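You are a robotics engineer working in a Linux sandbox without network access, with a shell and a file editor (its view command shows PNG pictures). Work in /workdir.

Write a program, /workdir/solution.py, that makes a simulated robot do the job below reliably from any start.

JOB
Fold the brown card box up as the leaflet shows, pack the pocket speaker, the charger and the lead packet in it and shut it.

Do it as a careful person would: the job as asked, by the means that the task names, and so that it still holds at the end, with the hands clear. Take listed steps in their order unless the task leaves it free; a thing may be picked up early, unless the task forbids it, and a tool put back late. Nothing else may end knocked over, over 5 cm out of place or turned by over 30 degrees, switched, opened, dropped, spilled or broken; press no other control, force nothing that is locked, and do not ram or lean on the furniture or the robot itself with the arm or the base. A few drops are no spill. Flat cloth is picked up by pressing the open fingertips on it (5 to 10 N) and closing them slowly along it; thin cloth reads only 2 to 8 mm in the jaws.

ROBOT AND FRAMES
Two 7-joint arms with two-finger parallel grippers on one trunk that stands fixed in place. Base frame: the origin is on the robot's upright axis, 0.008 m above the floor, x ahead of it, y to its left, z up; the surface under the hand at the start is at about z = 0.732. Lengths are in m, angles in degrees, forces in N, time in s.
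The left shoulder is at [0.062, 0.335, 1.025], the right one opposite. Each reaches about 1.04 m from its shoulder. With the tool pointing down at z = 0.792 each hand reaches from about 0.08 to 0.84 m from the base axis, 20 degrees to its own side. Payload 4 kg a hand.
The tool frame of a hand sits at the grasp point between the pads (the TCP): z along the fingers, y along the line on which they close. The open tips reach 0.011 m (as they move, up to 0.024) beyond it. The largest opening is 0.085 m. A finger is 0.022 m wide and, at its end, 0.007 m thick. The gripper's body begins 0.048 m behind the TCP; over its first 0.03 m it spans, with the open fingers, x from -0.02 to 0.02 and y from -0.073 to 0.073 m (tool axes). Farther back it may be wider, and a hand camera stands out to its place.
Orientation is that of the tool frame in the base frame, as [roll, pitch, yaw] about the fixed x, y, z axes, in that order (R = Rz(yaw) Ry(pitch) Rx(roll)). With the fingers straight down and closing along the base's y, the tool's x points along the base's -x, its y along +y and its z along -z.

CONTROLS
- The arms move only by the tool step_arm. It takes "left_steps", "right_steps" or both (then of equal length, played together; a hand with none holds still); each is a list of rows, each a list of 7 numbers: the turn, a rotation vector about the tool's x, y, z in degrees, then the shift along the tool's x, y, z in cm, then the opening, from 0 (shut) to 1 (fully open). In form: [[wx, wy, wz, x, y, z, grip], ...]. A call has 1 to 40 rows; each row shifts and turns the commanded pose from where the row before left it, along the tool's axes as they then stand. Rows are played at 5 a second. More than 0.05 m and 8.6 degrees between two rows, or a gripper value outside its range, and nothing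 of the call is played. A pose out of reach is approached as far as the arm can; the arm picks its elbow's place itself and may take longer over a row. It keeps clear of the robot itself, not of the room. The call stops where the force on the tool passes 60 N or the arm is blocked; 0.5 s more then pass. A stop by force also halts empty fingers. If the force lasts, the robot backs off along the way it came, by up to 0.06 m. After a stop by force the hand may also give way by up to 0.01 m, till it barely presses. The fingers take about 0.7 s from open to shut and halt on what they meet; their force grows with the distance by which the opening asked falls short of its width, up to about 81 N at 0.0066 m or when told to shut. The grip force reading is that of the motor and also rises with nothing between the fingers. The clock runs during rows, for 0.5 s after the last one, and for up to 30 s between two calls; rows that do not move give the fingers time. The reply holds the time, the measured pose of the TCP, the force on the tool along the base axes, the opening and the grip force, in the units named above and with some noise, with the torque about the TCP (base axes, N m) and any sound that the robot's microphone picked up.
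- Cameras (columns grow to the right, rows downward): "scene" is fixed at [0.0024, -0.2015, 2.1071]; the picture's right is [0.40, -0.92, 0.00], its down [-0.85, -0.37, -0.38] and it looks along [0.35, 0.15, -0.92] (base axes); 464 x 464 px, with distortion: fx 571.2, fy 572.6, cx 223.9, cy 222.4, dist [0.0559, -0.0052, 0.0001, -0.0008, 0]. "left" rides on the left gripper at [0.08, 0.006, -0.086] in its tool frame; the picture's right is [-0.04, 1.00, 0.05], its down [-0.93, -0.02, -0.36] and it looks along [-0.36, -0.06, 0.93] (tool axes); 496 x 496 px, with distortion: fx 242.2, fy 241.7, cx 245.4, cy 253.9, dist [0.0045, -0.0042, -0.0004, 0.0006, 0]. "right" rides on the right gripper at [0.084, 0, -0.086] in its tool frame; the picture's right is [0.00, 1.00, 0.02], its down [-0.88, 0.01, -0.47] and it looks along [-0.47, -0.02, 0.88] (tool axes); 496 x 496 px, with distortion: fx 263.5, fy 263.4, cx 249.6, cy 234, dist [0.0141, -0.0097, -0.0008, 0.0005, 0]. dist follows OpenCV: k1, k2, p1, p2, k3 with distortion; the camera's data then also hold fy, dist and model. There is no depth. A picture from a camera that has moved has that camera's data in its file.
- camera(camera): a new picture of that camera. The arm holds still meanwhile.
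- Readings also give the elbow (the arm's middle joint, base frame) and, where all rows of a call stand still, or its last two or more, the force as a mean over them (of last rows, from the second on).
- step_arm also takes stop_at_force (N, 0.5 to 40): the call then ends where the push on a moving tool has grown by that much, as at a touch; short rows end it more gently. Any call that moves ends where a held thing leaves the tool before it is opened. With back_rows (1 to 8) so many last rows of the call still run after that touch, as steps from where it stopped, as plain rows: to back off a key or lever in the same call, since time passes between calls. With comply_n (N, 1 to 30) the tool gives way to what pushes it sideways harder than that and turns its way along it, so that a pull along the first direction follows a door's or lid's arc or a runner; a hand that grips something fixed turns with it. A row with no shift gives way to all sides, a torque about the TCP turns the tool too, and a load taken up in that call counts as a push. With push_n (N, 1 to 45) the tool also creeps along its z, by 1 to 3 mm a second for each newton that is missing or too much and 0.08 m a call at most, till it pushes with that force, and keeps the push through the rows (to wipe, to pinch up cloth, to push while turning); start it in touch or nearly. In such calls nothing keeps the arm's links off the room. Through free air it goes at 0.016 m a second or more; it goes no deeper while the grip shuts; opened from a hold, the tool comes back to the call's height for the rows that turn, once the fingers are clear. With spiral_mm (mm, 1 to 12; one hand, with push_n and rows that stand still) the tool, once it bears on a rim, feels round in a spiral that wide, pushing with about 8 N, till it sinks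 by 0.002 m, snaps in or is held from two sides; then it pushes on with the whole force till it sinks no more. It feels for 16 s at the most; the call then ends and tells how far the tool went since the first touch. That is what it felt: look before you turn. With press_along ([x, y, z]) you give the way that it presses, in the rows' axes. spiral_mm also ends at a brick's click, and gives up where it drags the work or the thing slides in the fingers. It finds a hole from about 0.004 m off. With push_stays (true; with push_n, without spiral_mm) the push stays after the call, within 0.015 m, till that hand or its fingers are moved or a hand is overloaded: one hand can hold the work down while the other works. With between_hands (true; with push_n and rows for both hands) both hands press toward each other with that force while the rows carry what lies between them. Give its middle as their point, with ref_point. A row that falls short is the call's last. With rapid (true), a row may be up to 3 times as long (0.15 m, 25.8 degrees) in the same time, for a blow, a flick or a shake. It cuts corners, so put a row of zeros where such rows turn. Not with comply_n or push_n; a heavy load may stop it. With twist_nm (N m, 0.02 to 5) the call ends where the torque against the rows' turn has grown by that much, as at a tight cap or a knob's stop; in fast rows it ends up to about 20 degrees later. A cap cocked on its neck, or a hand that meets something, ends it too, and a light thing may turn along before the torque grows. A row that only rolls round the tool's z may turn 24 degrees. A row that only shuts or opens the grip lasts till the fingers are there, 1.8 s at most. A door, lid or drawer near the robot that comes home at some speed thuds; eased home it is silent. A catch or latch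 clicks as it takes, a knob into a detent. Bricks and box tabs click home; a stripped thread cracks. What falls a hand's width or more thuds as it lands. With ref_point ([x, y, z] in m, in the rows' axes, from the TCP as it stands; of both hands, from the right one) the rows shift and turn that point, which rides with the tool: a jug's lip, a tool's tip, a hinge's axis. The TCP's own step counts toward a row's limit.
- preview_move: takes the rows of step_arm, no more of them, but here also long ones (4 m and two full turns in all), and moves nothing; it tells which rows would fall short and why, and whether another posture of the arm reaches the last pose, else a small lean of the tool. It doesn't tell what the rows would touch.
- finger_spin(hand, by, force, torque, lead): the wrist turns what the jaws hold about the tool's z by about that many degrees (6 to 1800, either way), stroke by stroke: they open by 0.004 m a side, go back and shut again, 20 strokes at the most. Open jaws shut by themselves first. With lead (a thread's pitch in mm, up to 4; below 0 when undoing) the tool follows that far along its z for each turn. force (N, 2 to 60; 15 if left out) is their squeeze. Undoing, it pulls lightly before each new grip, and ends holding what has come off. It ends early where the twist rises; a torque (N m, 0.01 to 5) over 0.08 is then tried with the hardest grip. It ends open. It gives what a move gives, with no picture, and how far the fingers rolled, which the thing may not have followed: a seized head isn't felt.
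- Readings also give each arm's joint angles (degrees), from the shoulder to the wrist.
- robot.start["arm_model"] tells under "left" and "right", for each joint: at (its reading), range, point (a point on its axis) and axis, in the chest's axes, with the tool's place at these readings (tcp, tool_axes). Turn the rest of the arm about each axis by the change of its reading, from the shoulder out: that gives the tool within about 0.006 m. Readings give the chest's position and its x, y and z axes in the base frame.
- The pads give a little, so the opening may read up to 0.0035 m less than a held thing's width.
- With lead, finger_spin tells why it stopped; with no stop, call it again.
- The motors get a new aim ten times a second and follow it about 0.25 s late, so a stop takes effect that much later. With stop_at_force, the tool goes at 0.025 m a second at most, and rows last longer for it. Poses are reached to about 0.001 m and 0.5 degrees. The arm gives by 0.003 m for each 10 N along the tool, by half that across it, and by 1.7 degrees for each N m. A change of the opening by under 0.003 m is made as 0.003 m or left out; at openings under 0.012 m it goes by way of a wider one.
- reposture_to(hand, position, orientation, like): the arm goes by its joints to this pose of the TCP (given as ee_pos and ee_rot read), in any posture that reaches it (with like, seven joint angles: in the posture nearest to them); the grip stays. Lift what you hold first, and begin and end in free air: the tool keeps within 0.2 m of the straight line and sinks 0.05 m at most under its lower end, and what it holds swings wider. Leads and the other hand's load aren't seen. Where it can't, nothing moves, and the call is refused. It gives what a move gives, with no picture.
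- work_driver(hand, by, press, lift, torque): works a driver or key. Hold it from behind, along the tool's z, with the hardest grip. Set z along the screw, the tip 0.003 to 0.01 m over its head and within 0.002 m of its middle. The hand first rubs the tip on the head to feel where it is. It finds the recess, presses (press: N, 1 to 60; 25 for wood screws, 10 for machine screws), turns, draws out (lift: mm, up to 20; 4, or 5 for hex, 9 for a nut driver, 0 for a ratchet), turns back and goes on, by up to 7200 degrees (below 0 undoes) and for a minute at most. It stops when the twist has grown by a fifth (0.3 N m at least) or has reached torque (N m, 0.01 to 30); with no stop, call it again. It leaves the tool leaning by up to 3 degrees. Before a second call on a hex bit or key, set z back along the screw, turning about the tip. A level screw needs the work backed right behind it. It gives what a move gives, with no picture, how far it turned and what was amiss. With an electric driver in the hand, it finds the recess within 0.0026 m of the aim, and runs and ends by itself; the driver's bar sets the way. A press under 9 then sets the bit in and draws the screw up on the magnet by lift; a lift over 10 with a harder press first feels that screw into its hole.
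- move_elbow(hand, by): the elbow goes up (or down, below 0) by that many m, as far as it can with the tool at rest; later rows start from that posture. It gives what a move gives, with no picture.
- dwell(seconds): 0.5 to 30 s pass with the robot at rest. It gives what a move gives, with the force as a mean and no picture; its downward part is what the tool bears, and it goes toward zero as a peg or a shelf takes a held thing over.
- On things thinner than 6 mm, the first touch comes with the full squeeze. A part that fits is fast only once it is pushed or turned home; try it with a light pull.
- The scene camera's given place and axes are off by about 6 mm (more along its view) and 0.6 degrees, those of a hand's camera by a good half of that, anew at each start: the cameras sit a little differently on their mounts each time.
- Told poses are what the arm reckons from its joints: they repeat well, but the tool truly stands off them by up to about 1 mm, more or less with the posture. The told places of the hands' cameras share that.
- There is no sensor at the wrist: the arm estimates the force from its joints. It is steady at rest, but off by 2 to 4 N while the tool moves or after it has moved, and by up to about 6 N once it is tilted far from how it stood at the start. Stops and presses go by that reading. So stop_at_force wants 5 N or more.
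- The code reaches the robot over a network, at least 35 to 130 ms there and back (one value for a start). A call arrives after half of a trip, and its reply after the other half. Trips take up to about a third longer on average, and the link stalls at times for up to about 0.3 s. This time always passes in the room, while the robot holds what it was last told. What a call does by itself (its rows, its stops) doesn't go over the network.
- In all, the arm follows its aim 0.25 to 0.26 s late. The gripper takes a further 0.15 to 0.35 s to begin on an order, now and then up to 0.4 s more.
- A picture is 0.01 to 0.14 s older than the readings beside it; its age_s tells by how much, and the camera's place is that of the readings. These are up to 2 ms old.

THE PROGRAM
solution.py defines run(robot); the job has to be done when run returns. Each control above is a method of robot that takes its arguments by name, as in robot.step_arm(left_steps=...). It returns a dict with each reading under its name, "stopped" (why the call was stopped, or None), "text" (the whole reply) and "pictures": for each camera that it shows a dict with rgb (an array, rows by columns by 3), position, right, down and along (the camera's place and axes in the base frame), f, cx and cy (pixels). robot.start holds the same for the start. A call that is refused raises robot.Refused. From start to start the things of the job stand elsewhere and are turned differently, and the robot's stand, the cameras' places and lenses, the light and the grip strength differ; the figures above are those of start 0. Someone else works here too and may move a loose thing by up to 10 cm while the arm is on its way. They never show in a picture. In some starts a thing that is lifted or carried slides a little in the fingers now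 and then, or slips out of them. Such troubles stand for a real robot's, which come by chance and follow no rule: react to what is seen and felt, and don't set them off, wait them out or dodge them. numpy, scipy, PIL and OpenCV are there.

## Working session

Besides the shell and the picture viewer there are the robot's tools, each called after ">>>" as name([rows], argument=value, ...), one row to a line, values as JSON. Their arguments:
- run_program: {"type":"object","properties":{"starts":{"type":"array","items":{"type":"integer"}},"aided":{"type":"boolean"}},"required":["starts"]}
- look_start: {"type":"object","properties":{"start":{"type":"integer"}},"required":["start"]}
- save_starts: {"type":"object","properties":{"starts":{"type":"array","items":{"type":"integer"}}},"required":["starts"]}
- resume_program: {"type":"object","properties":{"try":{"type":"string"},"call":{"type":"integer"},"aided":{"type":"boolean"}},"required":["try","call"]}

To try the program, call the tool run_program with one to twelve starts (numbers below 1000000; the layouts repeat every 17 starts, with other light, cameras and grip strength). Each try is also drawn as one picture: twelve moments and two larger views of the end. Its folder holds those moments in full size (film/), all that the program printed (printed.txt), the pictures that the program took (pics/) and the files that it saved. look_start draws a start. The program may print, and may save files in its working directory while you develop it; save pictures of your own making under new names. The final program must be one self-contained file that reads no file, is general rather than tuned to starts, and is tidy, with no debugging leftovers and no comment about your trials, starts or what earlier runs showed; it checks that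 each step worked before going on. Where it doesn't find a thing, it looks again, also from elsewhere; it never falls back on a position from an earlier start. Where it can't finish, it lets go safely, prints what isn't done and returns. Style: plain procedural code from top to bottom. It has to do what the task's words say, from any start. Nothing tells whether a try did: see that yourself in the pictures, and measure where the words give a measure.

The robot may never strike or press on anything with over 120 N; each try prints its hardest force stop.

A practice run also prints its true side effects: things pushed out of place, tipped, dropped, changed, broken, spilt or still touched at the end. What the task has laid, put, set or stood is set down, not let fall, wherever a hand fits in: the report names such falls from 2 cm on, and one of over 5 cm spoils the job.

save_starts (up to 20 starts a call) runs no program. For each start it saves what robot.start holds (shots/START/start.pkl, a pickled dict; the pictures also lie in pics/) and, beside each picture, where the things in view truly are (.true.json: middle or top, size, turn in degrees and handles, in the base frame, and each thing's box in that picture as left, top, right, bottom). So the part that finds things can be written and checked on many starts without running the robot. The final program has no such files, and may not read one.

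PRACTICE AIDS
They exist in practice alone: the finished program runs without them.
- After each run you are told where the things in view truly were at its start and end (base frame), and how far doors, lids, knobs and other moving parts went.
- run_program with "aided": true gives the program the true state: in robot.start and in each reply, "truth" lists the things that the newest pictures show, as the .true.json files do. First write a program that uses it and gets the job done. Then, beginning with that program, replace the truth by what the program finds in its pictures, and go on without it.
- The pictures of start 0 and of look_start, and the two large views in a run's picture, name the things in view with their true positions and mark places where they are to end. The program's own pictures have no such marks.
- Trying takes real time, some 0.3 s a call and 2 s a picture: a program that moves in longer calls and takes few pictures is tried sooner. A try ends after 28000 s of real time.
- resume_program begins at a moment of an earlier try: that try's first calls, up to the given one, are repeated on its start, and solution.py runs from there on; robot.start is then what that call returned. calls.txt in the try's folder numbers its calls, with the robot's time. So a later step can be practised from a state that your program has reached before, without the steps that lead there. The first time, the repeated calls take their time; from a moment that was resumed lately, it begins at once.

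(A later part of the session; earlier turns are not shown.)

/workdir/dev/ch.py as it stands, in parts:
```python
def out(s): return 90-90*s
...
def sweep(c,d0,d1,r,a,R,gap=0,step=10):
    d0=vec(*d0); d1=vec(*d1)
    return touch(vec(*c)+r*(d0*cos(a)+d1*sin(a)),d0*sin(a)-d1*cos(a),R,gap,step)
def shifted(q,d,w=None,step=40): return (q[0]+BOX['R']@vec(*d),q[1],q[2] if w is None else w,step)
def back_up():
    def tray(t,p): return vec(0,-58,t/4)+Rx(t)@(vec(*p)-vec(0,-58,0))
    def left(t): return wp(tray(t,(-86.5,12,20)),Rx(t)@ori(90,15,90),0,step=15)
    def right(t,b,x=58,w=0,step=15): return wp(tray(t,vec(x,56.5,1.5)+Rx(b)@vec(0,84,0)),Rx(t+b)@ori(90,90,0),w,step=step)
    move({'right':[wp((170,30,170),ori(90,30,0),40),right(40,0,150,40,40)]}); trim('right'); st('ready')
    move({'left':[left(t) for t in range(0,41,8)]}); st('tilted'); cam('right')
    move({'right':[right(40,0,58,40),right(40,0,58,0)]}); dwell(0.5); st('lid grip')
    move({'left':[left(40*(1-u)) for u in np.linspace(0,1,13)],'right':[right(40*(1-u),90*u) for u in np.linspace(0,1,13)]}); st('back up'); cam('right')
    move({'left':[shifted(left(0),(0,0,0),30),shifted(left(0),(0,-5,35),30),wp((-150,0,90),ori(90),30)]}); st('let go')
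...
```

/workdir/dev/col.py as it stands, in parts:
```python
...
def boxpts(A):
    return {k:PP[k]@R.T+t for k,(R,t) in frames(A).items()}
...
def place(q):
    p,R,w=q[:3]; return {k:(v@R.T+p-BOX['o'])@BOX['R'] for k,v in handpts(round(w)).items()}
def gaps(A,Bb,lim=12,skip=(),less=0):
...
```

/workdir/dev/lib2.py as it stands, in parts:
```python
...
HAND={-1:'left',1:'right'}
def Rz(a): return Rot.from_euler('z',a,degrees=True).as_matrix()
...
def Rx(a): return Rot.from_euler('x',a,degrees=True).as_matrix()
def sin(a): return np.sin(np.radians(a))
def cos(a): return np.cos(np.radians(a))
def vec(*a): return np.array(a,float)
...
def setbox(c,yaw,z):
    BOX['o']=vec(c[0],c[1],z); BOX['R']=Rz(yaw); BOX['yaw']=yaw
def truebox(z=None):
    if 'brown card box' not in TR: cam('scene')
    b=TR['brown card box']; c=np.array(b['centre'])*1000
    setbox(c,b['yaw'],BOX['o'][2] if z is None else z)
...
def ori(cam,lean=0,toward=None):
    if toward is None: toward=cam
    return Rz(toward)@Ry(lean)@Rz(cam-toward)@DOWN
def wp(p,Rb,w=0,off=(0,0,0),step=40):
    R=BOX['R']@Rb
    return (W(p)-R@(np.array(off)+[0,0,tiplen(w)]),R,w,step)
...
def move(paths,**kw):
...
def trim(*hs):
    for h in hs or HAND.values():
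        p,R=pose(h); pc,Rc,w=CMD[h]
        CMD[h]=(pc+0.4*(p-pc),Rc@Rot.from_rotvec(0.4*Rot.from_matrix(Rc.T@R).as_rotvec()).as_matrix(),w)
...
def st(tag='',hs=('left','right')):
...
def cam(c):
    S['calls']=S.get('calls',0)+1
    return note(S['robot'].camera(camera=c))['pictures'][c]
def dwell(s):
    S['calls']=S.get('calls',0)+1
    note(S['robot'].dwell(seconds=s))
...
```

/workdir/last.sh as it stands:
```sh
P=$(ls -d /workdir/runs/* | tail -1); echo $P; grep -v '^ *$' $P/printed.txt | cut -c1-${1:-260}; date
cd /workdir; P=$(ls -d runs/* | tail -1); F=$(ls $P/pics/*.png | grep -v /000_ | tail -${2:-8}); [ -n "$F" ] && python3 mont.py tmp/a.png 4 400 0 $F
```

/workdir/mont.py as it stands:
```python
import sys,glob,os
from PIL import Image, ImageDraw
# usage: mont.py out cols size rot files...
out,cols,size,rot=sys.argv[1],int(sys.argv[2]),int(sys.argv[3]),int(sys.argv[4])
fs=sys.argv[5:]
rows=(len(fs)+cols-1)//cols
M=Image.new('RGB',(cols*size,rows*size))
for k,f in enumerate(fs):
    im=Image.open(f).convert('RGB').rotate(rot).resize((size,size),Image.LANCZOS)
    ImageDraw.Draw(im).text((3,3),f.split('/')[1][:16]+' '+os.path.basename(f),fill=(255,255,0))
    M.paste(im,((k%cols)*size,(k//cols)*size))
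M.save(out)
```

View /workdir/tmp/lay0.png

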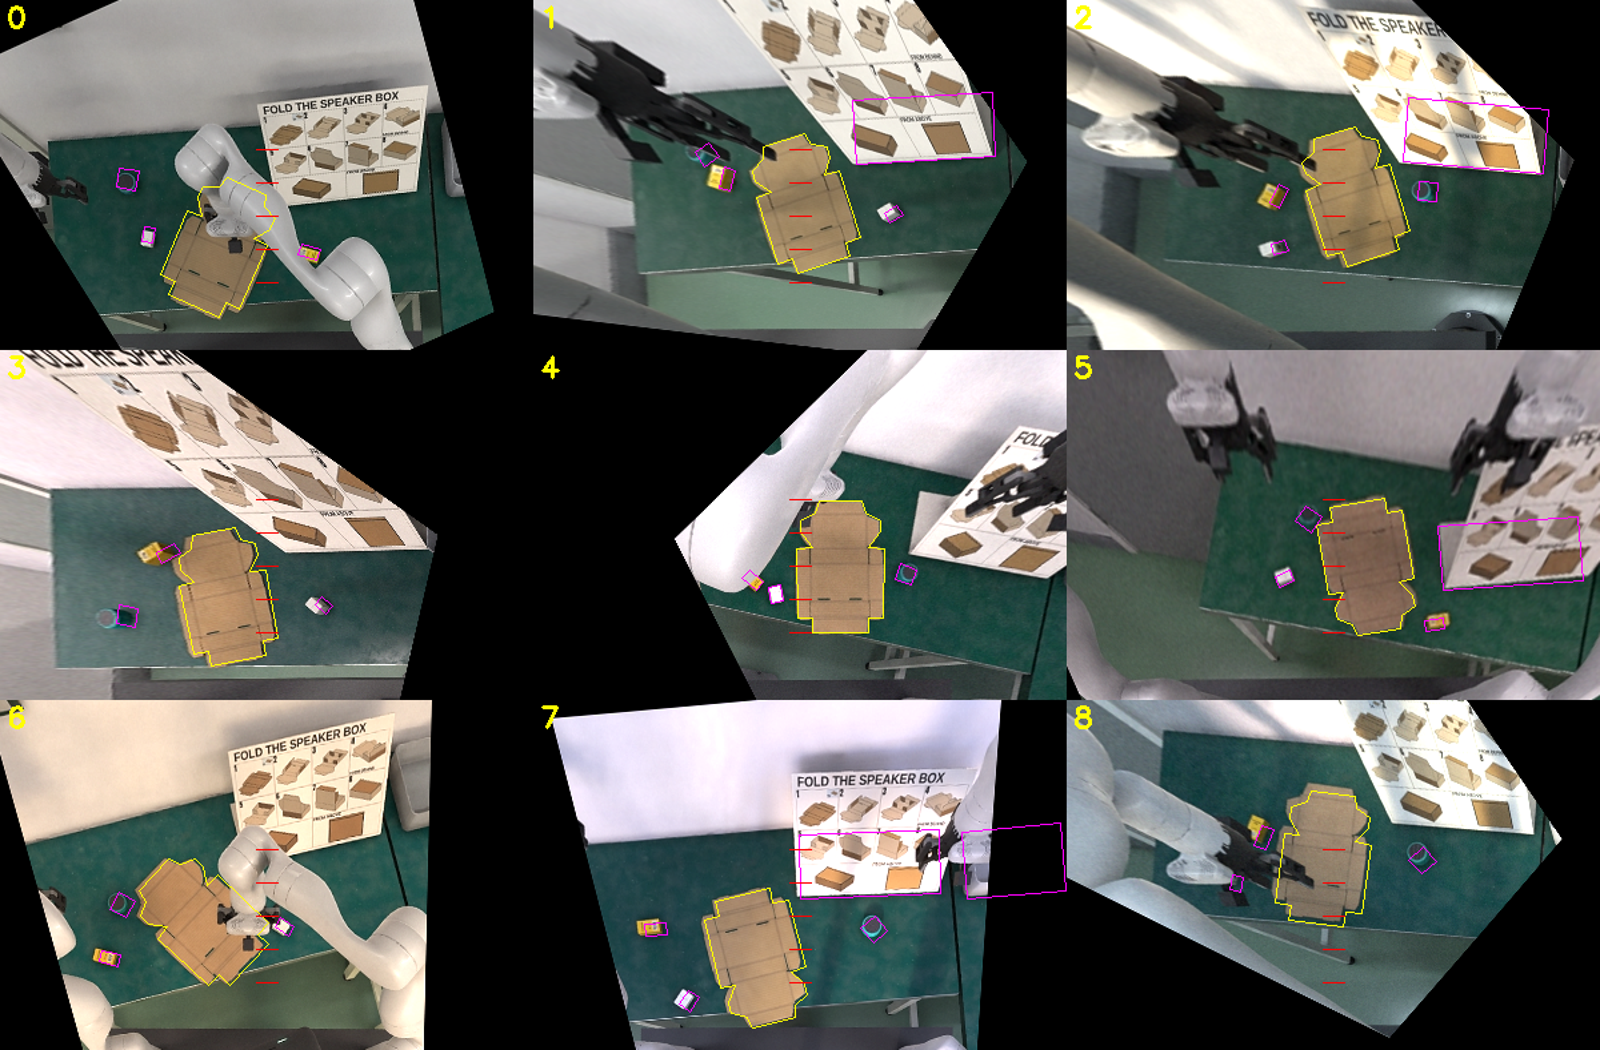

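View /workdir/tmp/lay1.png

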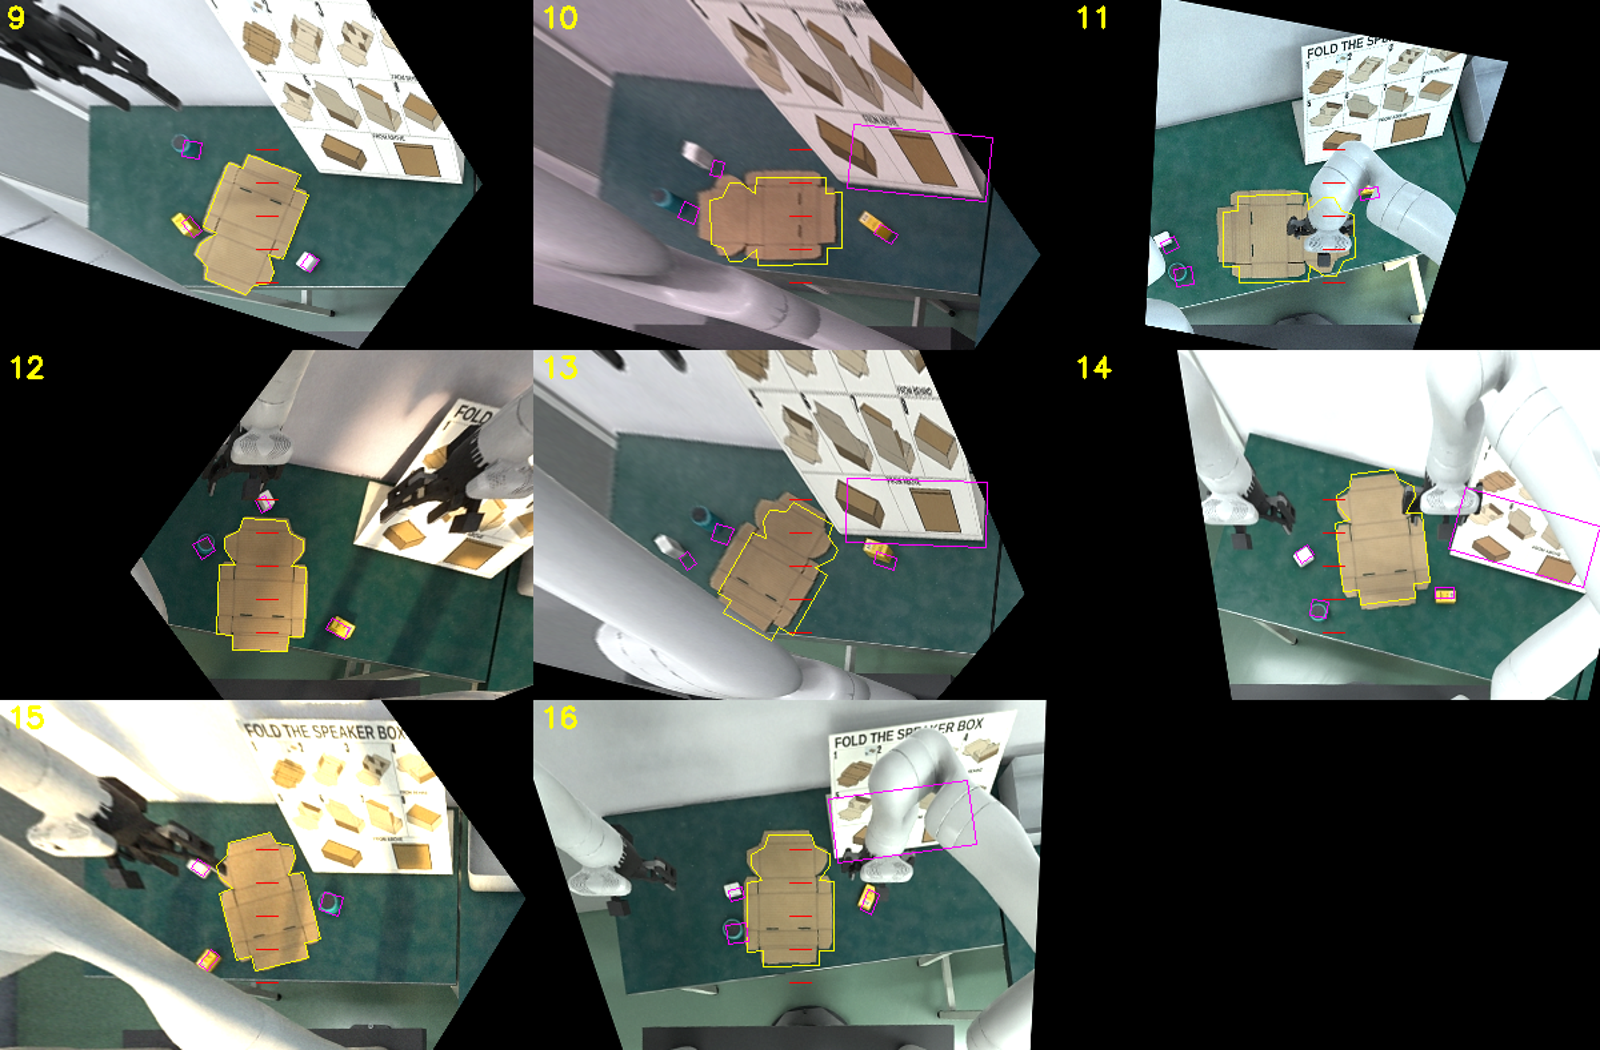

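```bash
cd /workdir; ls tmp | head -100; ls dev
```

```text
a.png
all_left_0.png
all_left_1.png
all_right_0.png
all_right_1.png
all_scene_0.png
all_scene_1.png
blank.png
lay0.png
lay1.png
leaf.png
t.py
ch.py
col.py
lib0.py
lib1.py
lib2.py
```

View /workdir/tmp/leaf.png

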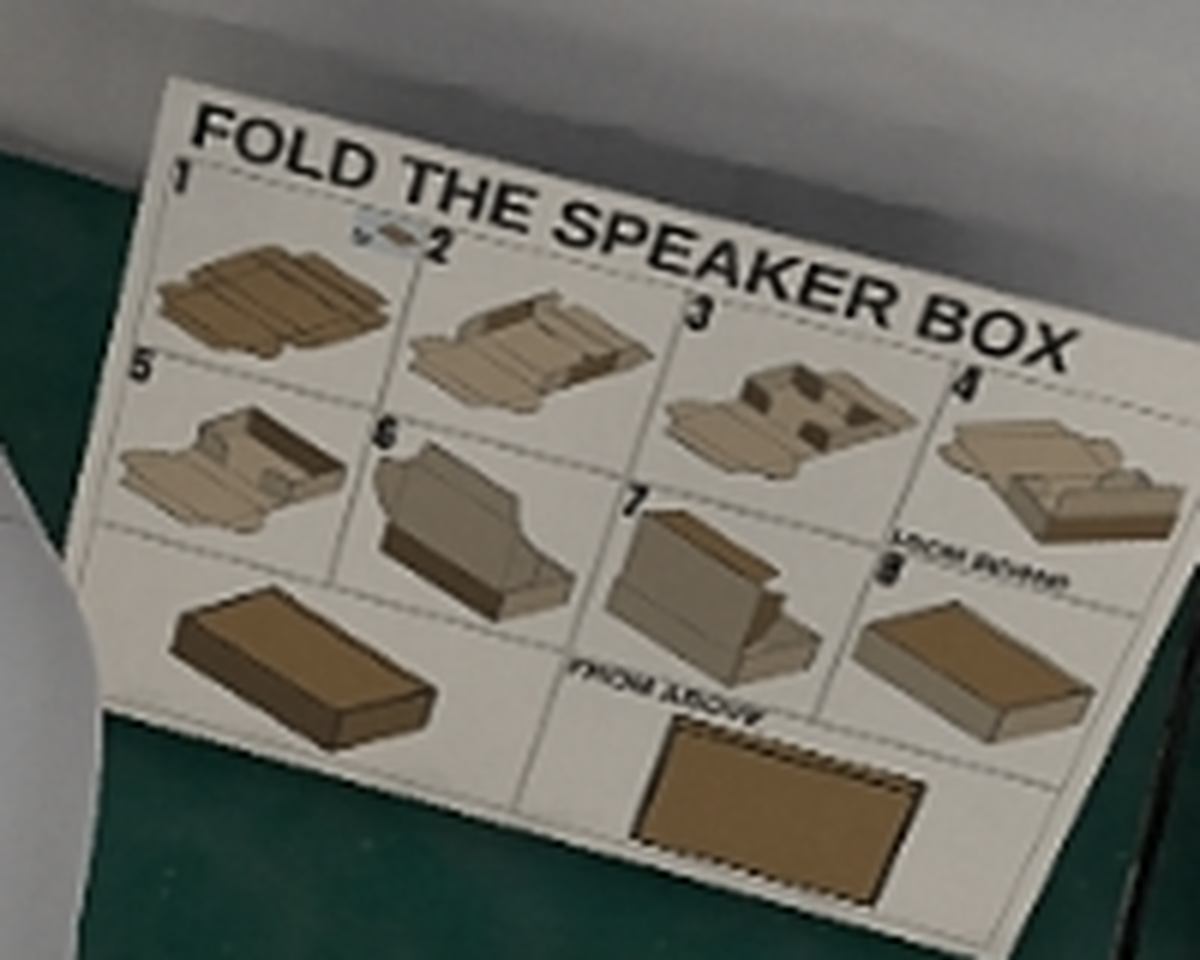

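View /workdir/runs/023_start1/film.png

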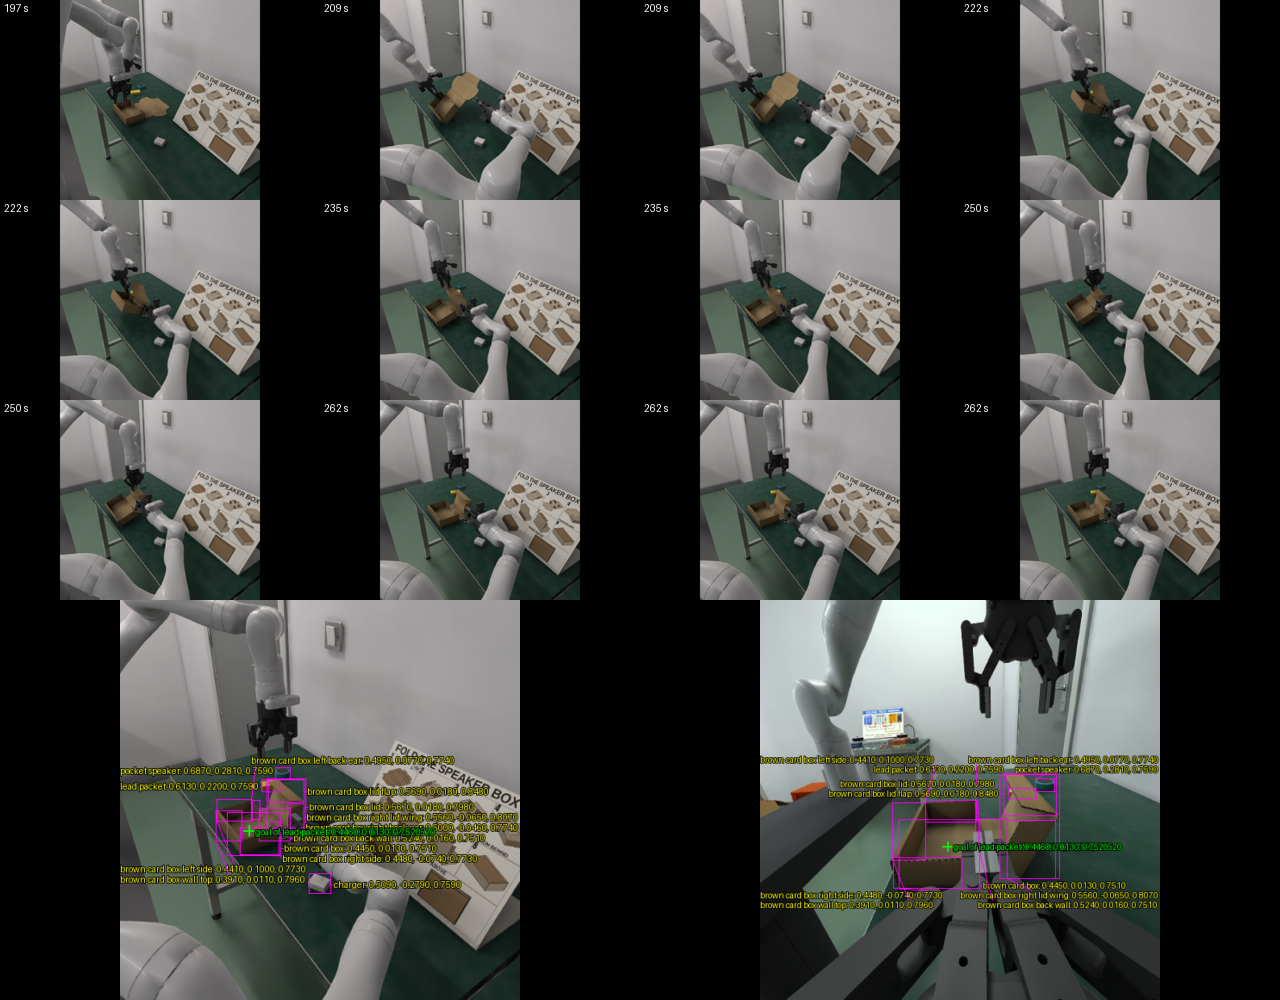

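```bash
cd /workdir; python3 - <<'E'
s=open('dev/ch.py').read()
i=s.index('def back_up')
s=s[:i]+'''def tray(t,p): return vec(0,-58,t/2)+Rx(t)@(vec(*p)-vec(0,-58,0))
def fw(t,w=0): return wp(tray(t,(28,-53.2,14)),Rx(t)@ori(0),w,step=15)
def lidgrip(t,b,x=-58,w=0,step=15): return wp(tray(t,vec(x,56.5,1.5)+Rx(b)@vec(0,88,0)),Rx(t+b)@ori(90,90,180),w,step=step)
def back_up():
    move({'left':[wp((-170,30,170),ori(90,30,180),40),lidgrip(25,0,-150,40,40)]}); trim('left'); st('ready')
    move({'right':[fw(t) for t in range(0,26,5)]}); st('tilted'); cam('left')
    move({'left':[lidgrip(25,0,-58,40),lidgrip(25,0,-58,0)]}); dwell(0.5); st('lid grip')
    U=np.linspace(0,1,13)
    move({'right':[fw(25*(1-u)) for u in U],'left':[lidgrip(25*(1-u),90*u) for u in U]}); dwell(3); st('back up'); cam('left')
    move({'right':[fw(0,34),shifted(fw(0,34),(0,0,70))]}); st('let go')
def wingR(s): return Rx(14)@ori(90,40,out(s))
def wingp(s,a,gap=0,step=10): return sweep((s*81.9,56.5,112),(s,0,0),(0,-1,0),27,a,wingR(s),gap,step)
def wing(s,amax=165):
    h=HAND[s]
    move({h:[wp((s*165,95,112),wingR(s)),wingp(s,0,10,25)]}); trim(h); st('behind',[h])
    move({h:[wingp(s,a) for a in [*range(0,amax,15),amax]]}); st('wing'); dwell(6); cam(h); st('held')
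    move({h:[wingp(s,140,3),wingp(s,110,5),wingp(s,80,10),wp((s*150,20,130),wingR(s))]}); st('done')
def lead(y,z,yaw,lean,w=85,step=8): return wp((25,y,z),ori(90-yaw,lean,-yaw),w,(0,-w/2,0),step)
def flap():
    h='right'
    move({h:[wp((150,60,200),ori(90,20,0),60),lead(85,215,0,20,step=40),lead(85,176,0,20,step=20)]}); trim(h); st('behind'); cam(h)
    move({h:[lead(*p) for p in ((66,177,0,20),(50,175,0,20),(38,165,0,20),(20,149,0,18))]}); st('flap')
    move({h:[lead(*p) for p in ((20,135,-15,12),(24,126,-45,8),(36,121,-90,0))]}); st('swing')
    move({h:[lead(y,121,-90,0,w,3) for y,w in ((38,30),(45,16),(52,4))]}); dwell(1); st('pinch'); cam('left')
def let_lid():
    move({'left':[lidgrip(0,90,-58,30),lidgrip(0,90,-150,30,30)]})
'''
open('dev/ch.py','w').write(s)
E
cat > tmp/t.py <<'E'
exec(open('/workdir/dev/col.py').read()); exec(open('/workdir/dev/ch.py').read())
T=dict(RS=90,LS=90,RFE=90,LFE=90,RBE=90,LBE=90,FW=90,WT=90,IW=90,BW=90)
L=place(lidgrip(0,90))
print('fw/lid',gaps(place(fw(0)),L,40))
for a in (0,30,60,90,120,150,165):
    H=place(wingp(1,a)); print(a,gaps(boxpts({**T,'RW':a}),H,15,less=1.5),'|',gaps(L,H,40))
for p in ((85,176,0,20),(20,149,0,18),(20,135,-15,12),(24,126,-45,8),(36,121,-90,0),(52,121,-90,0,8)):
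    H=place(lead(*p)); print(p,gaps(boxpts({**T,'RW':97,'FL':100}),H,15,less=1.5),'|',gaps(L,H,60))
for a in (0,30,60,90,120,150,165):
    L=place(wingp(-1,a)); print(a,gaps(boxpts({**T,'LW':a,'FL':172}),L,15,less=1.5),'|',gaps(L,H,60))
E
python3 tmp/t.py
```

```text
fw/lid 
0 RW/back-:-1 RW/pad+:-1 RW/pad-:-1 | 
30 RW/back-:0 RW/pad-:0 RW/pad+:4 | 
60 RW/back-:0 RW/pad-:2 RW/pad+:9 LID/back-:14 LID/pad-:15 | 
90 RW/back-:0 RW/pad-:2 RW/pad+:9 LID/pad-:14 LID/pad+:15 | 
120 RW/back-:1 RW/pad-:1 RW/pad+:3 | 
150 RW/pad-:0 RW/pad+:2 RW/back-:4 LID/pad+:12 LID/pad-:13 | 
165 RW/pad+:0 RW/pad-:0 RW/back-:5 RW/back+:6 LID/pad+:7 | 
(85, 176, 0, 20)  | 
(20, 149, 0, 18) FL/pad-:3 FL/back-:12 | 
(20, 135, -15, 12) FL/back-:-1 FL/pad-:-1 | 
(24, 126, -45, 8) FL/back-:-1 FL/pad-:-1 | 
(36, 121, -90, 0) FL/back-:-1 FL/pad-:-1 FL/link-:10 | 
(52, 121, -90, 0, 8) FL/back-:-1 FL/pad-:-1 FL/pad+:2 LID/pad+:2 FL/link-:5 | 
0 LW/back+:-1 LW/pad+:-1 LW/pad-:-1 | link+/cam:44
30 LW/back+:0 LW/pad+:0 LW/pad-:5 | link+/cam:45
60 LW/back+:0 LW/pad+:2 LW/pad-:9 LID/back+:14 LID/pad+:15 | link+/cam:37 palm/cam:60
90 LW/back+:0 LW/pad+:2 LW/pad-:9 LID/pad+:14 LID/pad-:15 | link+/cam:29 palm/cam:48 cyl/cam:58
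120 LW/back+:1 LW/pad+:1 LW/pad-:3 | link+/cam:25 palm/cam:36 cam/cam:46 cyl/cam:46 spring+/cam:57
150 LW/pad+:0 LW/pad-:2 LW/back+:4 FL/pad+:9 LID/pad-:13 | link+/cam:16 palm/cam:23 cyl/cam:33 cam/cam:34 spring+/cam:45
165 LW/pad+:0 LW/pad-:0 FL/pad+:3 FL/pad-:3 LW/back+:5 | link+/cam:9 palm/cam:17 cyl/cam:25 cam/cam:28 spring+/cam:39
```

```bash
cd /workdir; python3 - <<'E'
s=open('dev/ch.py').read()
s=s.replace("Rx(14)@ori(90,40,out(s))","(Rx(12)@ori(90,35,0) if s>0 else Rz(12)@ori(90,65,180))").replace("wingp(s,0,10,25)","wingp(s,0,14,25)")
s=s.replace("return wp((25,y,z),ori(90-yaw,lean,-yaw)","return wp((22,y,z),ori(90-yaw,lean,-yaw)")
s=s.replace("((20,135,-15,12),(24,126,-45,8),(36,121,-90,0))","((20,137,-10,20),(24,128,-45,20),(29,124,-70,10),(36,121,-90,0))")
open('dev/ch.py','w').write(s)
E
cat > tmp/t.py <<'E'
exec(open('/workdir/dev/col.py').read()); exec(open('/workdir/dev/ch.py').read())
T=dict(RS=90,LS=90,RFE=90,LFE=90,RBE=90,LBE=90,FW=90,WT=90,IW=90,BW=90)
L=place(lidgrip(0,90))
for s in (1,-1): print(gaps(boxpts(T),place(wingp(s,0,14)),15,less=1.5))
P=np.array(((85,176,0,20),(66,177,0,20),(50,175,0,20),(38,165,0,20),(20,149,0,18),(20,137,-10,20),(24,128,-45,20),(29,124,-70,10),(36,121,-90,0)),float)
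for a,b in zip(P,P[1:]):
  for u in (0,.5):
    p=a+(b-a)*u; H=place(lead(*p)); pts=np.concatenate([v for k,v in H.items() if k[-1]=='-']); Tr=cKDTree(pts)
    for f in range(180,-5,-3):
        q=boxpts({**T,'FL':f})['FL']; d,i=Tr.query(q)
        if d.min()<2: break
    c=q[d.argmin()]
    print(p,f,round(np.hypot(c[1]-56.5,c[2]-149.7)),gaps(boxpts({**T,'RW':97,'FL':f}),H,15,less=1.5),'|',gaps(L,H,60))
H=place(lead(52,121,-90,0,8))
for a in (0,30,60,90,120,150,165):
    L=place(wingp(-1,a)); print(a,gaps(boxpts({**T,'LW':a,'FL':172}),L,15,less=1.5),'|',gaps(L,H,60))
E
python3 tmp/t.py
```

```text
RW/pad-:11 RW/link-:13 RW/back-:14 RW/pad+:14
LW/pad+:12 LW/pad-:12
[ 85. 176.   0.  20.] -3 36 FL/pad-:14 | 
[ 75.5 176.5   0.   20. ] -3 36 FL/pad-:5 FL/back-:8 | 
[ 66. 177.   0.  20.] 6 30 FL/pad-:0 FL/back-:4 | 
[ 58. 176.   0.  20.] 21 30 FL/pad-:0 FL/back-:6 | 
[ 50. 175.   0.  20.] 36 30 FL/pad-:0 FL/back-:11 | 
[ 44. 170.   0.  20.] 51 30 FL/pad-:0 FL/back-:11 | 
[ 38. 165.   0.  20.] 63 33 FL/pad-:0 FL/back-:8 | 
[ 29. 157.   0.  19.] 81 36 FL/pad-:0 FL/back-:7 | 
[ 20. 149.   0.  18.] 93 27 FL/pad-:0 FL/back-:6 | 
[ 20. 143.  -5.  19.] 108 27 FL/pad-:0 FL/back-:11 | 
[ 20. 137. -10.  20.] 117 30 FL/pad-:0 FL/back-:10 | 
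[ 22.  132.5 -27.5  20. ] 126 30 FL/pad-:-1 LID/pad+:9 RW/pad+:9 | 
[ 24. 128. -45.  20.] 132 33 FL/pad-:-1 LID/palm:15 | 
[ 26.5 126.  -57.5  15. ] 135 33 FL/pad-:0 | 
[ 29. 124. -70.  10.] 138 36 FL/pad-:0 | 
[ 32.5 122.5 -80.    5. ] 141 36 FL/pad-:0 | 
0 LW/pad+:-1 LW/pad-:-1 LW/back+:2 LW/back-:2 | 
30 LW/pad+:0 LW/pad-:1 LW/back+:4 LW/back-:8 | 
60 LW/pad+:1 LW/back+:3 LW/pad-:3 | 
90 LW/pad+:0 LW/back+:2 LW/pad-:3 LID/pad+:8 LID/pad-:11 | 
120 LW/pad+:0 LW/back+:2 LW/pad-:3 | link+/cam:52
150 LW/pad+:1 LW/pad-:1 LW/back+:4 FL/pad+:9 FL/back+:14 | link+/cam:40
165 LW/pad+:1 LW/pad-:1 FL/pad+:3 LW/back+:4 FL/back+:7 | link+/cam:36 palm/cam:59
```

```bash
cd /workdir; sed -i 's/(20,137,-10,20),(24,128,-45,20),(29,124,-70,10)/(22,138,-10,24),(25,130,-45,22),(29,124,-70,10)/' dev/ch.py; cat dev/lib2.py dev/ch.py > solution.py; cat >> solution.py <<'E'
def main():
    setbox((477,12),-87,748.7); truebox()
    move({'left':[wp((-200,12,200),ori(90,15,180),40)],'right':[shifted(fw(0,34),(0,0,60)),fw(0,34),fw(0)]}); dwell(0.5); st('hold')
    back_up(); wing(1); flap(); let_lid(); wing(-1)
    move({'right':[wp((22,70,121),ori(180),70,step=4),wp((22,75,200),ori(180),70)]}); dwell(2); cam('left'); cam('scene'); st('free')
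E
```

```text
(no output)
```

>>> resume_program(try="021_start1", call=99, aided=true)

```text
start 1: the program ran to its end; ended at 272 s after 33 calls; force stops 0; side effects: none; picture: runs/024_start1/film.png
truly, at the start (base frame, m): brown card box middle [0.501, -0.023, 0.75], turned -72.0 degrees; pocket speaker middle [0.687, 0.281, 0.759], turned -144.0 degrees; brown card box inside top [0.503, -0.022, 0.752], turned -72.0 degrees; charger middle [0.509, -0.279, 0.759], turned -149.0 degrees; lead packet middle [0.613, 0.22, 0.759], turned 75.0 degrees; brown card box right front ear middle [0.457, -0.152, 0.75], turned to -0.0 degrees (shut 90.0, open 0.0); brown card box right side middle [0.535, -0.127, 0.75], turned to 0.0 degrees (shut 90.0, open 0.0); brown card box right back ear middle [0.609, -0.102, 0.75], turned to 0.0 degrees (shut 90.0, open 0.0); brown card box front wall middle [0.426, -0.047, 0.75], turned to -0.0 degrees (shut 90.0, open 0.0); brown card box wall top middle [0.401, -0.055, 0.75], turned to -0.0 degrees (shut 90.0, open 0.0); brown card box inner wall middle [0.377, -0.063, 0.75], turned to -0.0 degrees (shut 90.0, open 0.0); brown card box back wall middle [0.576, 0.001, 0.75], turned to -0.0 degrees (shut 90.0, open 0.0); brown card box right lid wing middle [0.679, -0.068, 0.75], turned to 0.0 degrees (shut 90.0, open 0.0); leaflet middle [0.766, -0.371, 0.882], turned -87.0 degrees; brown card box lid middle [0.647, 0.024, 0.75], turned to -0.0 degrees (shut 90.0, open 0.0); brown card box left back ear middle [0.542, 0.105, 0.75], turned to 0.0 degrees (shut 90.0, open 0.0)
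truly, at the end (base frame, m): brown card box middle [0.42, 0.012, 0.75], turned -88.0 degrees; pocket speaker middle [0.687, 0.281, 0.759], turned -144.0 degrees; brown card box inside top [0.422, 0.012, 0.752], turned -88.0 degrees; charger middle [0.509, -0.279, 0.759], turned -149.0 degrees; brown card box lid flap middle [0.567, 0.016, 0.863], turned to 104.0 degrees (shut 90.0, open 0.0); brown card box left lid wing middle [0.535, 0.098, 0.831], turned to 88.2 degrees (shut 90.0, open 0.0); brown card box right lid wing middle [0.539, -0.067, 0.831], turned to 89.1 degrees (shut 90.0, open 0.0); brown card box lid middle [0.546, 0.015, 0.818], turned to 0.9 degrees (shut 90.0, open 0.0); brown card box left side middle [0.418, 0.098, 0.773], turned to 90.7 degrees (shut 90.0, open 0.0); brown card box left back ear middle [0.472, 0.074, 0.773], turned to 90.2 degrees (shut 90.0, open 0.0); brown card box left front ear middle [0.365, 0.068, 0.773], turned to 89.6 degrees (shut 90.0, open 0.0); brown card box back wall middle [0.493, 0.014, 0.766], turned to 43.6 degrees (shut 90.0, open 0.0); brown card box right back ear middle [0.475, -0.048, 0.773], turned to 90.4 degrees (shut 90.0, open 0.0); brown card box wall top middle [0.367, 0.011, 0.796], turned to 81.3 degrees (shut 90.0, open 0.0); brown card box inner wall middle [0.371, 0.011, 0.774], turned to 97.7 degrees (shut 90.0, open 0.0); brown card box front wall middle [0.364, 0.011, 0.773], turned to 89.4 degrees (shut 90.0, open 0.0)
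truly, parts that move: brown card box right front ear turns from 90 (shut) to 0 (open) degrees: -0 at the start, -0 to 89.6 on the way, 89.6 at the end; brown card box right side turns from 90 (shut) to 0 (open) degrees: 0 at the start, 0 to 88.8 on the way, 88.8 at the end; brown card box right back ear turns from 90 (shut) to 0 (open) degrees: 0 at the start, 0 to 90.6 on the way, 90.4 at the end; brown card box front wall turns from 90 (shut) to 0 (open) degrees: -0 at the start, -0 to 90 on the way, 89.4 at the end; brown card box wall top turns from 90 (shut) to 0 (open) degrees: -0 at the start, -0 to 81.3 on the way, 81.3 at the end; brown card box inner wall turns from 90 (shut) to 0 (open) degrees: -0 at the start, -0 to 99.6 on the way, 97.7 at the end; brown card box back wall turns from 90 (shut) to 0 (open) degrees: -0 at the start, -0.6 to 87.5 on the way, 43.6 at the end; brown card box right lid wing turns from 90 (shut) to 0 (open) degrees: 0 at the start, -0.5 to 152.2 on the way, 89.1 at the end
```

```bash
cd /workdir; bash last.sh 260 8
```

```text
/workdir/runs/024_start1
  2  201.7 hold       L[-199.9 12.0 199.8] e[-0.1 0.0 0.2] F[-1.6 -2.0 2.0] w40.0/0 R[28.3 -52.7 13.2] e[-0.2 -0.6 0.5] F[0.1 0.7 1.5] w9.3/78 | RS89 LS91 RFE90 LFE90 RBE91 LBE90 FW90 WT81 IW100 box[0.1 1.0 1.3] -87.0 t0
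  3  204.3 ready      L[-150.9 125.1 98.8] e[0.5 -0.1 0.3] F[-0.8 -0.2 0.1] w40.0/0 R[28.2 -52.5 13.3] e[-0.1 -0.7 0.4] F[-0.1 1.3 0.7] w9.3/77 | RS89 LS91 RFE90 LFE90 RBE91 LBE90 FW90 WT81 IW100 box[0.1 1.0 2.3] -87.0 t0
  4  206.0 tilted     L[-150.6 124.9 98.8] e[0.3 0.1 0.3] F[-0.2 -2.3 1.1] w40.0/0 R[29.0 -58.9 27.2] e[-1.0 -0.5 -0.2] F[-0.4 2.5 -1.1] w9.3/77 | RS89 LS91 RFE90 LFE90 RBE91 LBE90 FW90 WT81 IW100 BW-1 box[0.7 -6.0 39.3] -87.0 t25
  7  209.8 lid grip   L[-57.0 125.4 99.7] e[-0.9 -0.4 -0.3] F[-0.3 0.2 1.2] w2.9/72 R[28.7 -58.8 26.9] e[-0.6 -0.6 0.1] F[-1.2 2.2 -0.9] w9.3/78 | RS89 RFE90 RBE91 LBE90 FW90 WT81 IW100 box[0.7 -6.0 38.3] -87.0 t25
  9  216.5 back up    L[-57.2 57.1 90.0] e[-0.7 -0.4 -0.5] F[-0.1 2.9 4.3] w2.9/72 R[28.0 -54.1 13.9] e[0.1 0.8 -0.2] F[0.2 -3.9 1.8] w9.3/78 | RS89 LS91 RFE90 LBE90 FW90 WT81 IW100 BW88 LID2 box[-0.1 -1.0 1.3] -87.0 t0
 11  218.3 let go     L[-57.1 56.3 90.0] e[-0.8 0.2 -0.5] F[-0.6 1.5 4.4] w2.9/72 R[27.9 -53.1 84.5] e[0.1 -0.1 -0.5] F[-1.0 -0.6 1.1] w33.6/0 | RS89 LS91 RFE90 LBE90 FW89 WT81 IW98 BW86 LID4 box[-0.2 -4.0 2.3] -87.0 t0
 12  221.9 behind     R[109.5 84.4 109.9] e[0.3 -0.1 0.2] F[1.4 -0.1 1.9] w0.0/60 | RS89 LS91 RBE91 LBE90 WT81 IW98 BW82 LID7 box[-0.3 -6.0 2.3] -87.0 t0
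 13  225.4 wing       L[-59.9 60.4 90.6] e[2.1 -3.6 -1.0] F[-3.7 1.1 2.6] w2.9/72 R[58.1 35.4 107.2] e[-1.0 1.6 0.3] F[2.0 -3.8 0.9] w0.0/59 | RS89 LS91 RFE90 RBE91 LBE90 WT81 BW81 LID8 RW149 LW1 box[-2.2 -2.9 3.3] -86.0 t1
 15  232.0 held       L[-59.5 59.9 90.6] e[1.6 -3.1 -1.0] F[-3.0 1.1 2.6] w2.9/73 R[57.0 36.4 108.2] e[0.1 0.7 -0.7] F[0.4 -4.0 1.1] w0.0/59 | RS89 LS91 RBE91 LBE90 WT81 IW98 BW81 LID8 RW152 box[-1.2 -2.9 2.3] -86.0 t1
 16  234.4 done       L[-57.4 56.8 90.1] e[-0.5 -0.2 -0.6] F[-3.0 -0.1 1.7] w2.9/72 R[149.4 20.2 130.5] e[0.7 -0.1 -0.5] F[-0.7 0.1 0.9] w0.0/59 | RS89 LS91 RBE91 LBE90 WT81 IW98 BW82 LID8 RW89 box[-0.4 -7.0 2.3] -87.0 t0
 17  236.6 behind     L[-57.3 56.9 90.1] e[-0.6 -0.3 -0.6] F[-0.9 0.3 2.1] w2.9/73 R[61.7 85.2 162.1] e[0.2 -0.1 -0.4] F[-1.2 -1.0 3.3] w85.1/0 | LS91 RBE91 LBE90 FW89 WT81 IW98 BW82 LID8 RW89 box[-0.4 -7.0 2.3] -87.0 t0
 19  239.4 flap       L[-56.2 54.2 89.8] e[-1.7 1.9 -0.4] F[-0.1 -4.9 0.2] w3.2/72 R[62.6 22.4 138.6] e[-0.2 -2.4 -2.7] F[-0.4 2.3 5.3] w85.1/2 | RS89 LS91 RFE90 RBE90 LBE90 WT81 BW81 LID9 RW89 LW1 FL86 box[-0.5 -10.0 1.3] -88.0 t0
 20  243.1 swing      L[-58.3 57.6 89.6] e[0.4 -1.0 -0.1] F[-2.8 0.5 0.4] w2.9/73 R[22.6 78.5 123.7] e[-0.6 -0.0 -2.3] F[3.1 0.3 6.6] w85.8/2 | RS89 LS91 RBE90 LBE90 WT81 IW98 BW79 LID11 RW89 FL145 box[-1.4 -7.9 1.3] -87.0 t0
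 22  248.6 pinch      L[-57.1 56.6 90.2] e[-0.8 -0.0 -0.5] F[-1.2 -2.4 2.6] w2.9/72 R[22.0 54.8 121.6] e[0.1 -0.8 -0.7] F[0.0 0.3 1.7] w6.7/31 | RS89 LS91 RBE90 LBE90 WT81 IW98 BW81 LID9 RW89 FL172 box[0.6 -8.0 3.3] -87.0 t1
 25  254.2 behind     L[-106.7 83.8 112.5] e[-0.6 0.1 0.4] F[-2.4 0.0 -0.3] w0.0/62 | RS89 LS91 RBE90 LBE90 WT81 IW98 BW81 LID8 RW89 FL172 box[-0.4 -7.0 3.3] -87.0 t1
 26  257.6 wing       L[-55.8 34.3 107.9] e[1.6 2.1 0.5] F[-6.4 -5.4 -0.5] w0.0/62 R[25.9 57.3 122.2] e[-3.8 -3.3 -1.3] F[3.5 2.6 0.7] w6.7/18 | RS89 LS91 RBE90 LBE90 WT81 IW98 BW80 LID9 RW89 LW150 FL172 box[4.7 -5.3 3.3] -87.0 t1
 28  264.1 held       L[-55.7 34.4 107.9] e[1.5 2.0 0.5] F[-6.2 -5.0 -0.6] w0.0/62 R[26.1 57.2 122.3] e[-3.9 -3.2 -1.4] F[3.7 2.4 0.6] w6.7/18 | RS89 LS91 RBE90 LBE90 WT81 IW98 BW80 LID9 RW89 LW150 FL172 box[4.7 -5.3 3.3] -87.0 t1
 29  266.9 done       L[-150.2 20.1 129.8] e[0.2 -0.1 0.2] F[1.2 -0.7 1.3] w0.0/63 R[21.7 54.3 122.3] e[0.2 -0.3 -1.4] F[1.0 -0.6 1.4] w6.7/18 | RS89 LS91 RBE90 LBE90 WT81 IW98 BW80 LID8 RW89 LW88 FL172 box[-0.4 -8.0 3.3] -87.0 t1
 33  271.4 free       L[-149.7 20.3 129.7] e[-0.3 -0.2 0.3] F[-0.2 -0.9 1.7] w0.0/62 R[21.8 75.2 200.7] e[0.2 -0.3 -0.9] F[-0.4 -1.3 1.7] w69.4/0 | LS91 RBE90 LBE90 FW89 WT81 IW98 BW44 LID1 RW89 LW88 FL104 box[-3.0 -56.9 1.3] -88.0 t0
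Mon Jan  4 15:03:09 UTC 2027
```

View /workdir/tmp/a.png

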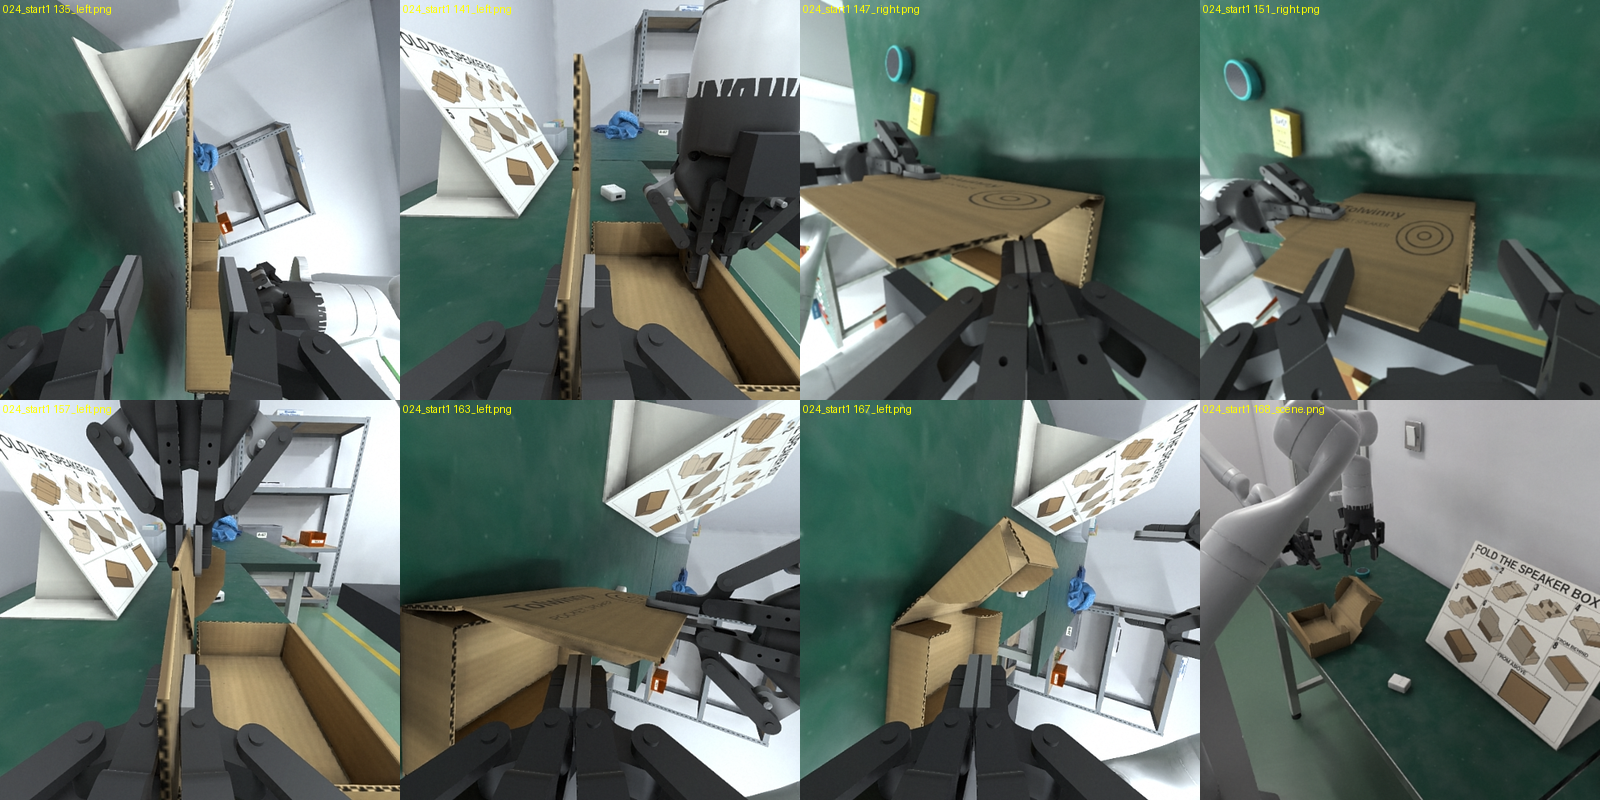

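```bash
cd /workdir; cat >> dev/ch.py <<'E'
def shut():
    Rh=ori(0,22,0); R=ori(180,20,180); h='left'
    edge=lambda b,gap=0,z=0,step=14: wp((-5,56.5+148*cos(b)+14.5+gap,1.5+148*sin(b)-18+z),R,step=step)
    lid=lambda a,gap=0,step=12: sweep((-5,56.5,46.6),(0,0,1),(0,-1,0),86,a,R,gap,step)
    move({'right':[wp((88,-47,110),Rh),wp((88,-47,58),Rh)],h:[wp((-150,60,200),ori(130,20,180)),edge(44,15,70,40),edge(44,15,0,30)]}); trim(); cam('right')
    move({'right':[wp((88,-47,39),Rh,step=4)]}); st('press')
    move({h:[edge(b) for b in (44,55,65,75,85,90)]}); st('upright')
    for A in ((10,20,30,40),(50,60),(66,72),(78,84),(88,90)):
        move({h:[lid(a) for a in A]}); st('lid'); cam('right')
        if A[-1]==72: move({'right':[wp((100,-50,70),Rh,step=8),wp((130,-50,90),Rh)]}); st('off')
    move({h:[lid(90,-4,2)]}); dwell(2); st('home'); cam('right')
    move({h:[lid(90,10,3),lid(90,80,30)]}); dwell(2); st('free'); cam('right'); cam('scene')
E
cat dev/lib2.py dev/ch.py > solution.py; cat >> solution.py <<'E'
def main():
    setbox((477,12),-87,748.7); cam('scene'); truebox()
    move({'right':[wp((60,20,200),ori(90),0)]})
    shut()
E
```

```text
(no output)
```

>>> resume_program(try="024_start1", call=132, aided=true)

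```text
start 1: the program ran to its end; ended at 301 s after 24 calls; force stops 0; side effects: speaker box on the floor; picture: runs/025_start1/film.png
truly, at the start (base frame, m): brown card box middle [0.501, -0.023, 0.75], turned -72.0 degrees; pocket speaker middle [0.687, 0.281, 0.759], turned -144.0 degrees; brown card box inside top [0.503, -0.022, 0.752], turned -72.0 degrees; charger middle [0.509, -0.279, 0.759], turned -149.0 degrees; lead packet middle [0.613, 0.22, 0.759], turned 75.0 degrees; brown card box right front ear middle [0.457, -0.152, 0.75], turned to -0.0 degrees (shut 90.0, open 0.0); brown card box right side middle [0.535, -0.127, 0.75], turned to 0.0 degrees (shut 90.0, open 0.0); brown card box right back ear middle [0.609, -0.102, 0.75], turned to 0.0 degrees (shut 90.0, open 0.0); brown card box front wall middle [0.426, -0.047, 0.75], turned to -0.0 degrees (shut 90.0, open 0.0); brown card box wall top middle [0.401, -0.055, 0.75], turned to -0.0 degrees (shut 90.0, open 0.0); brown card box inner wall middle [0.377, -0.063, 0.75], turned to -0.0 degrees (shut 90.0, open 0.0); brown card box back wall middle [0.576, 0.001, 0.75], turned to -0.0 degrees (shut 90.0, open 0.0); brown card box right lid wing middle [0.679, -0.068, 0.75], turned to 0.0 degrees (shut 90.0, open 0.0); leaflet middle [0.766, -0.371, 0.882], turned -87.0 degrees; brown card box lid middle [0.647, 0.024, 0.75], turned to -0.0 degrees (shut 90.0, open 0.0); brown card box left back ear middle [0.542, 0.105, 0.75], turned to 0.0 degrees (shut 90.0, open 0.0)
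truly, at the end (base frame, m): brown card box middle [0.743, -0.37, 0.01], turned -93.0 degrees; pocket speaker middle [0.687, 0.281, 0.759], turned -144.0 degrees; charger middle [0.509, -0.279, 0.759], turned -149.0 degrees; lead packet middle [0.613, 0.22, 0.759], turned 75.0 degrees
truly, parts that move: brown card box right front ear turns from 90 (shut) to 0 (open) degrees: -0 at the start, -0 to 89.6 on the way, 89.6 at the end; brown card box right side turns from 90 (shut) to 0 (open) degrees: 0 at the start, 0 to 89.4 on the way, 89.4 at the end; brown card box right back ear turns from 90 (shut) to 0 (open) degrees: 0 at the start, 0 to 90.6 on the way, 88.3 at the end; brown card box front wall turns from 90 (shut) to 0 (open) degrees: -0 at the start, -0 to 90 on the way, 89.4 at the end; brown card box wall top turns from 90 (shut) to 0 (open) degrees: -0 at the start, -0 to 81.3 on the way, 81.3 at the end; brown card box inner wall turns from 90 (shut) to 0 (open) degrees: -0 at the start, -0 to 99.6 on the way, 97.7 at the end; brown card box back wall turns from 90 (shut) to 0 (open) degrees: -0 at the start, -0.6 to 90.6 on the way, 50.9 at the end; brown card box right lid wing turns from 90 (shut) to 0 (open) degrees: 0 at the start, -0.5 to 152.2 on the way, 89.1 at the end
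```

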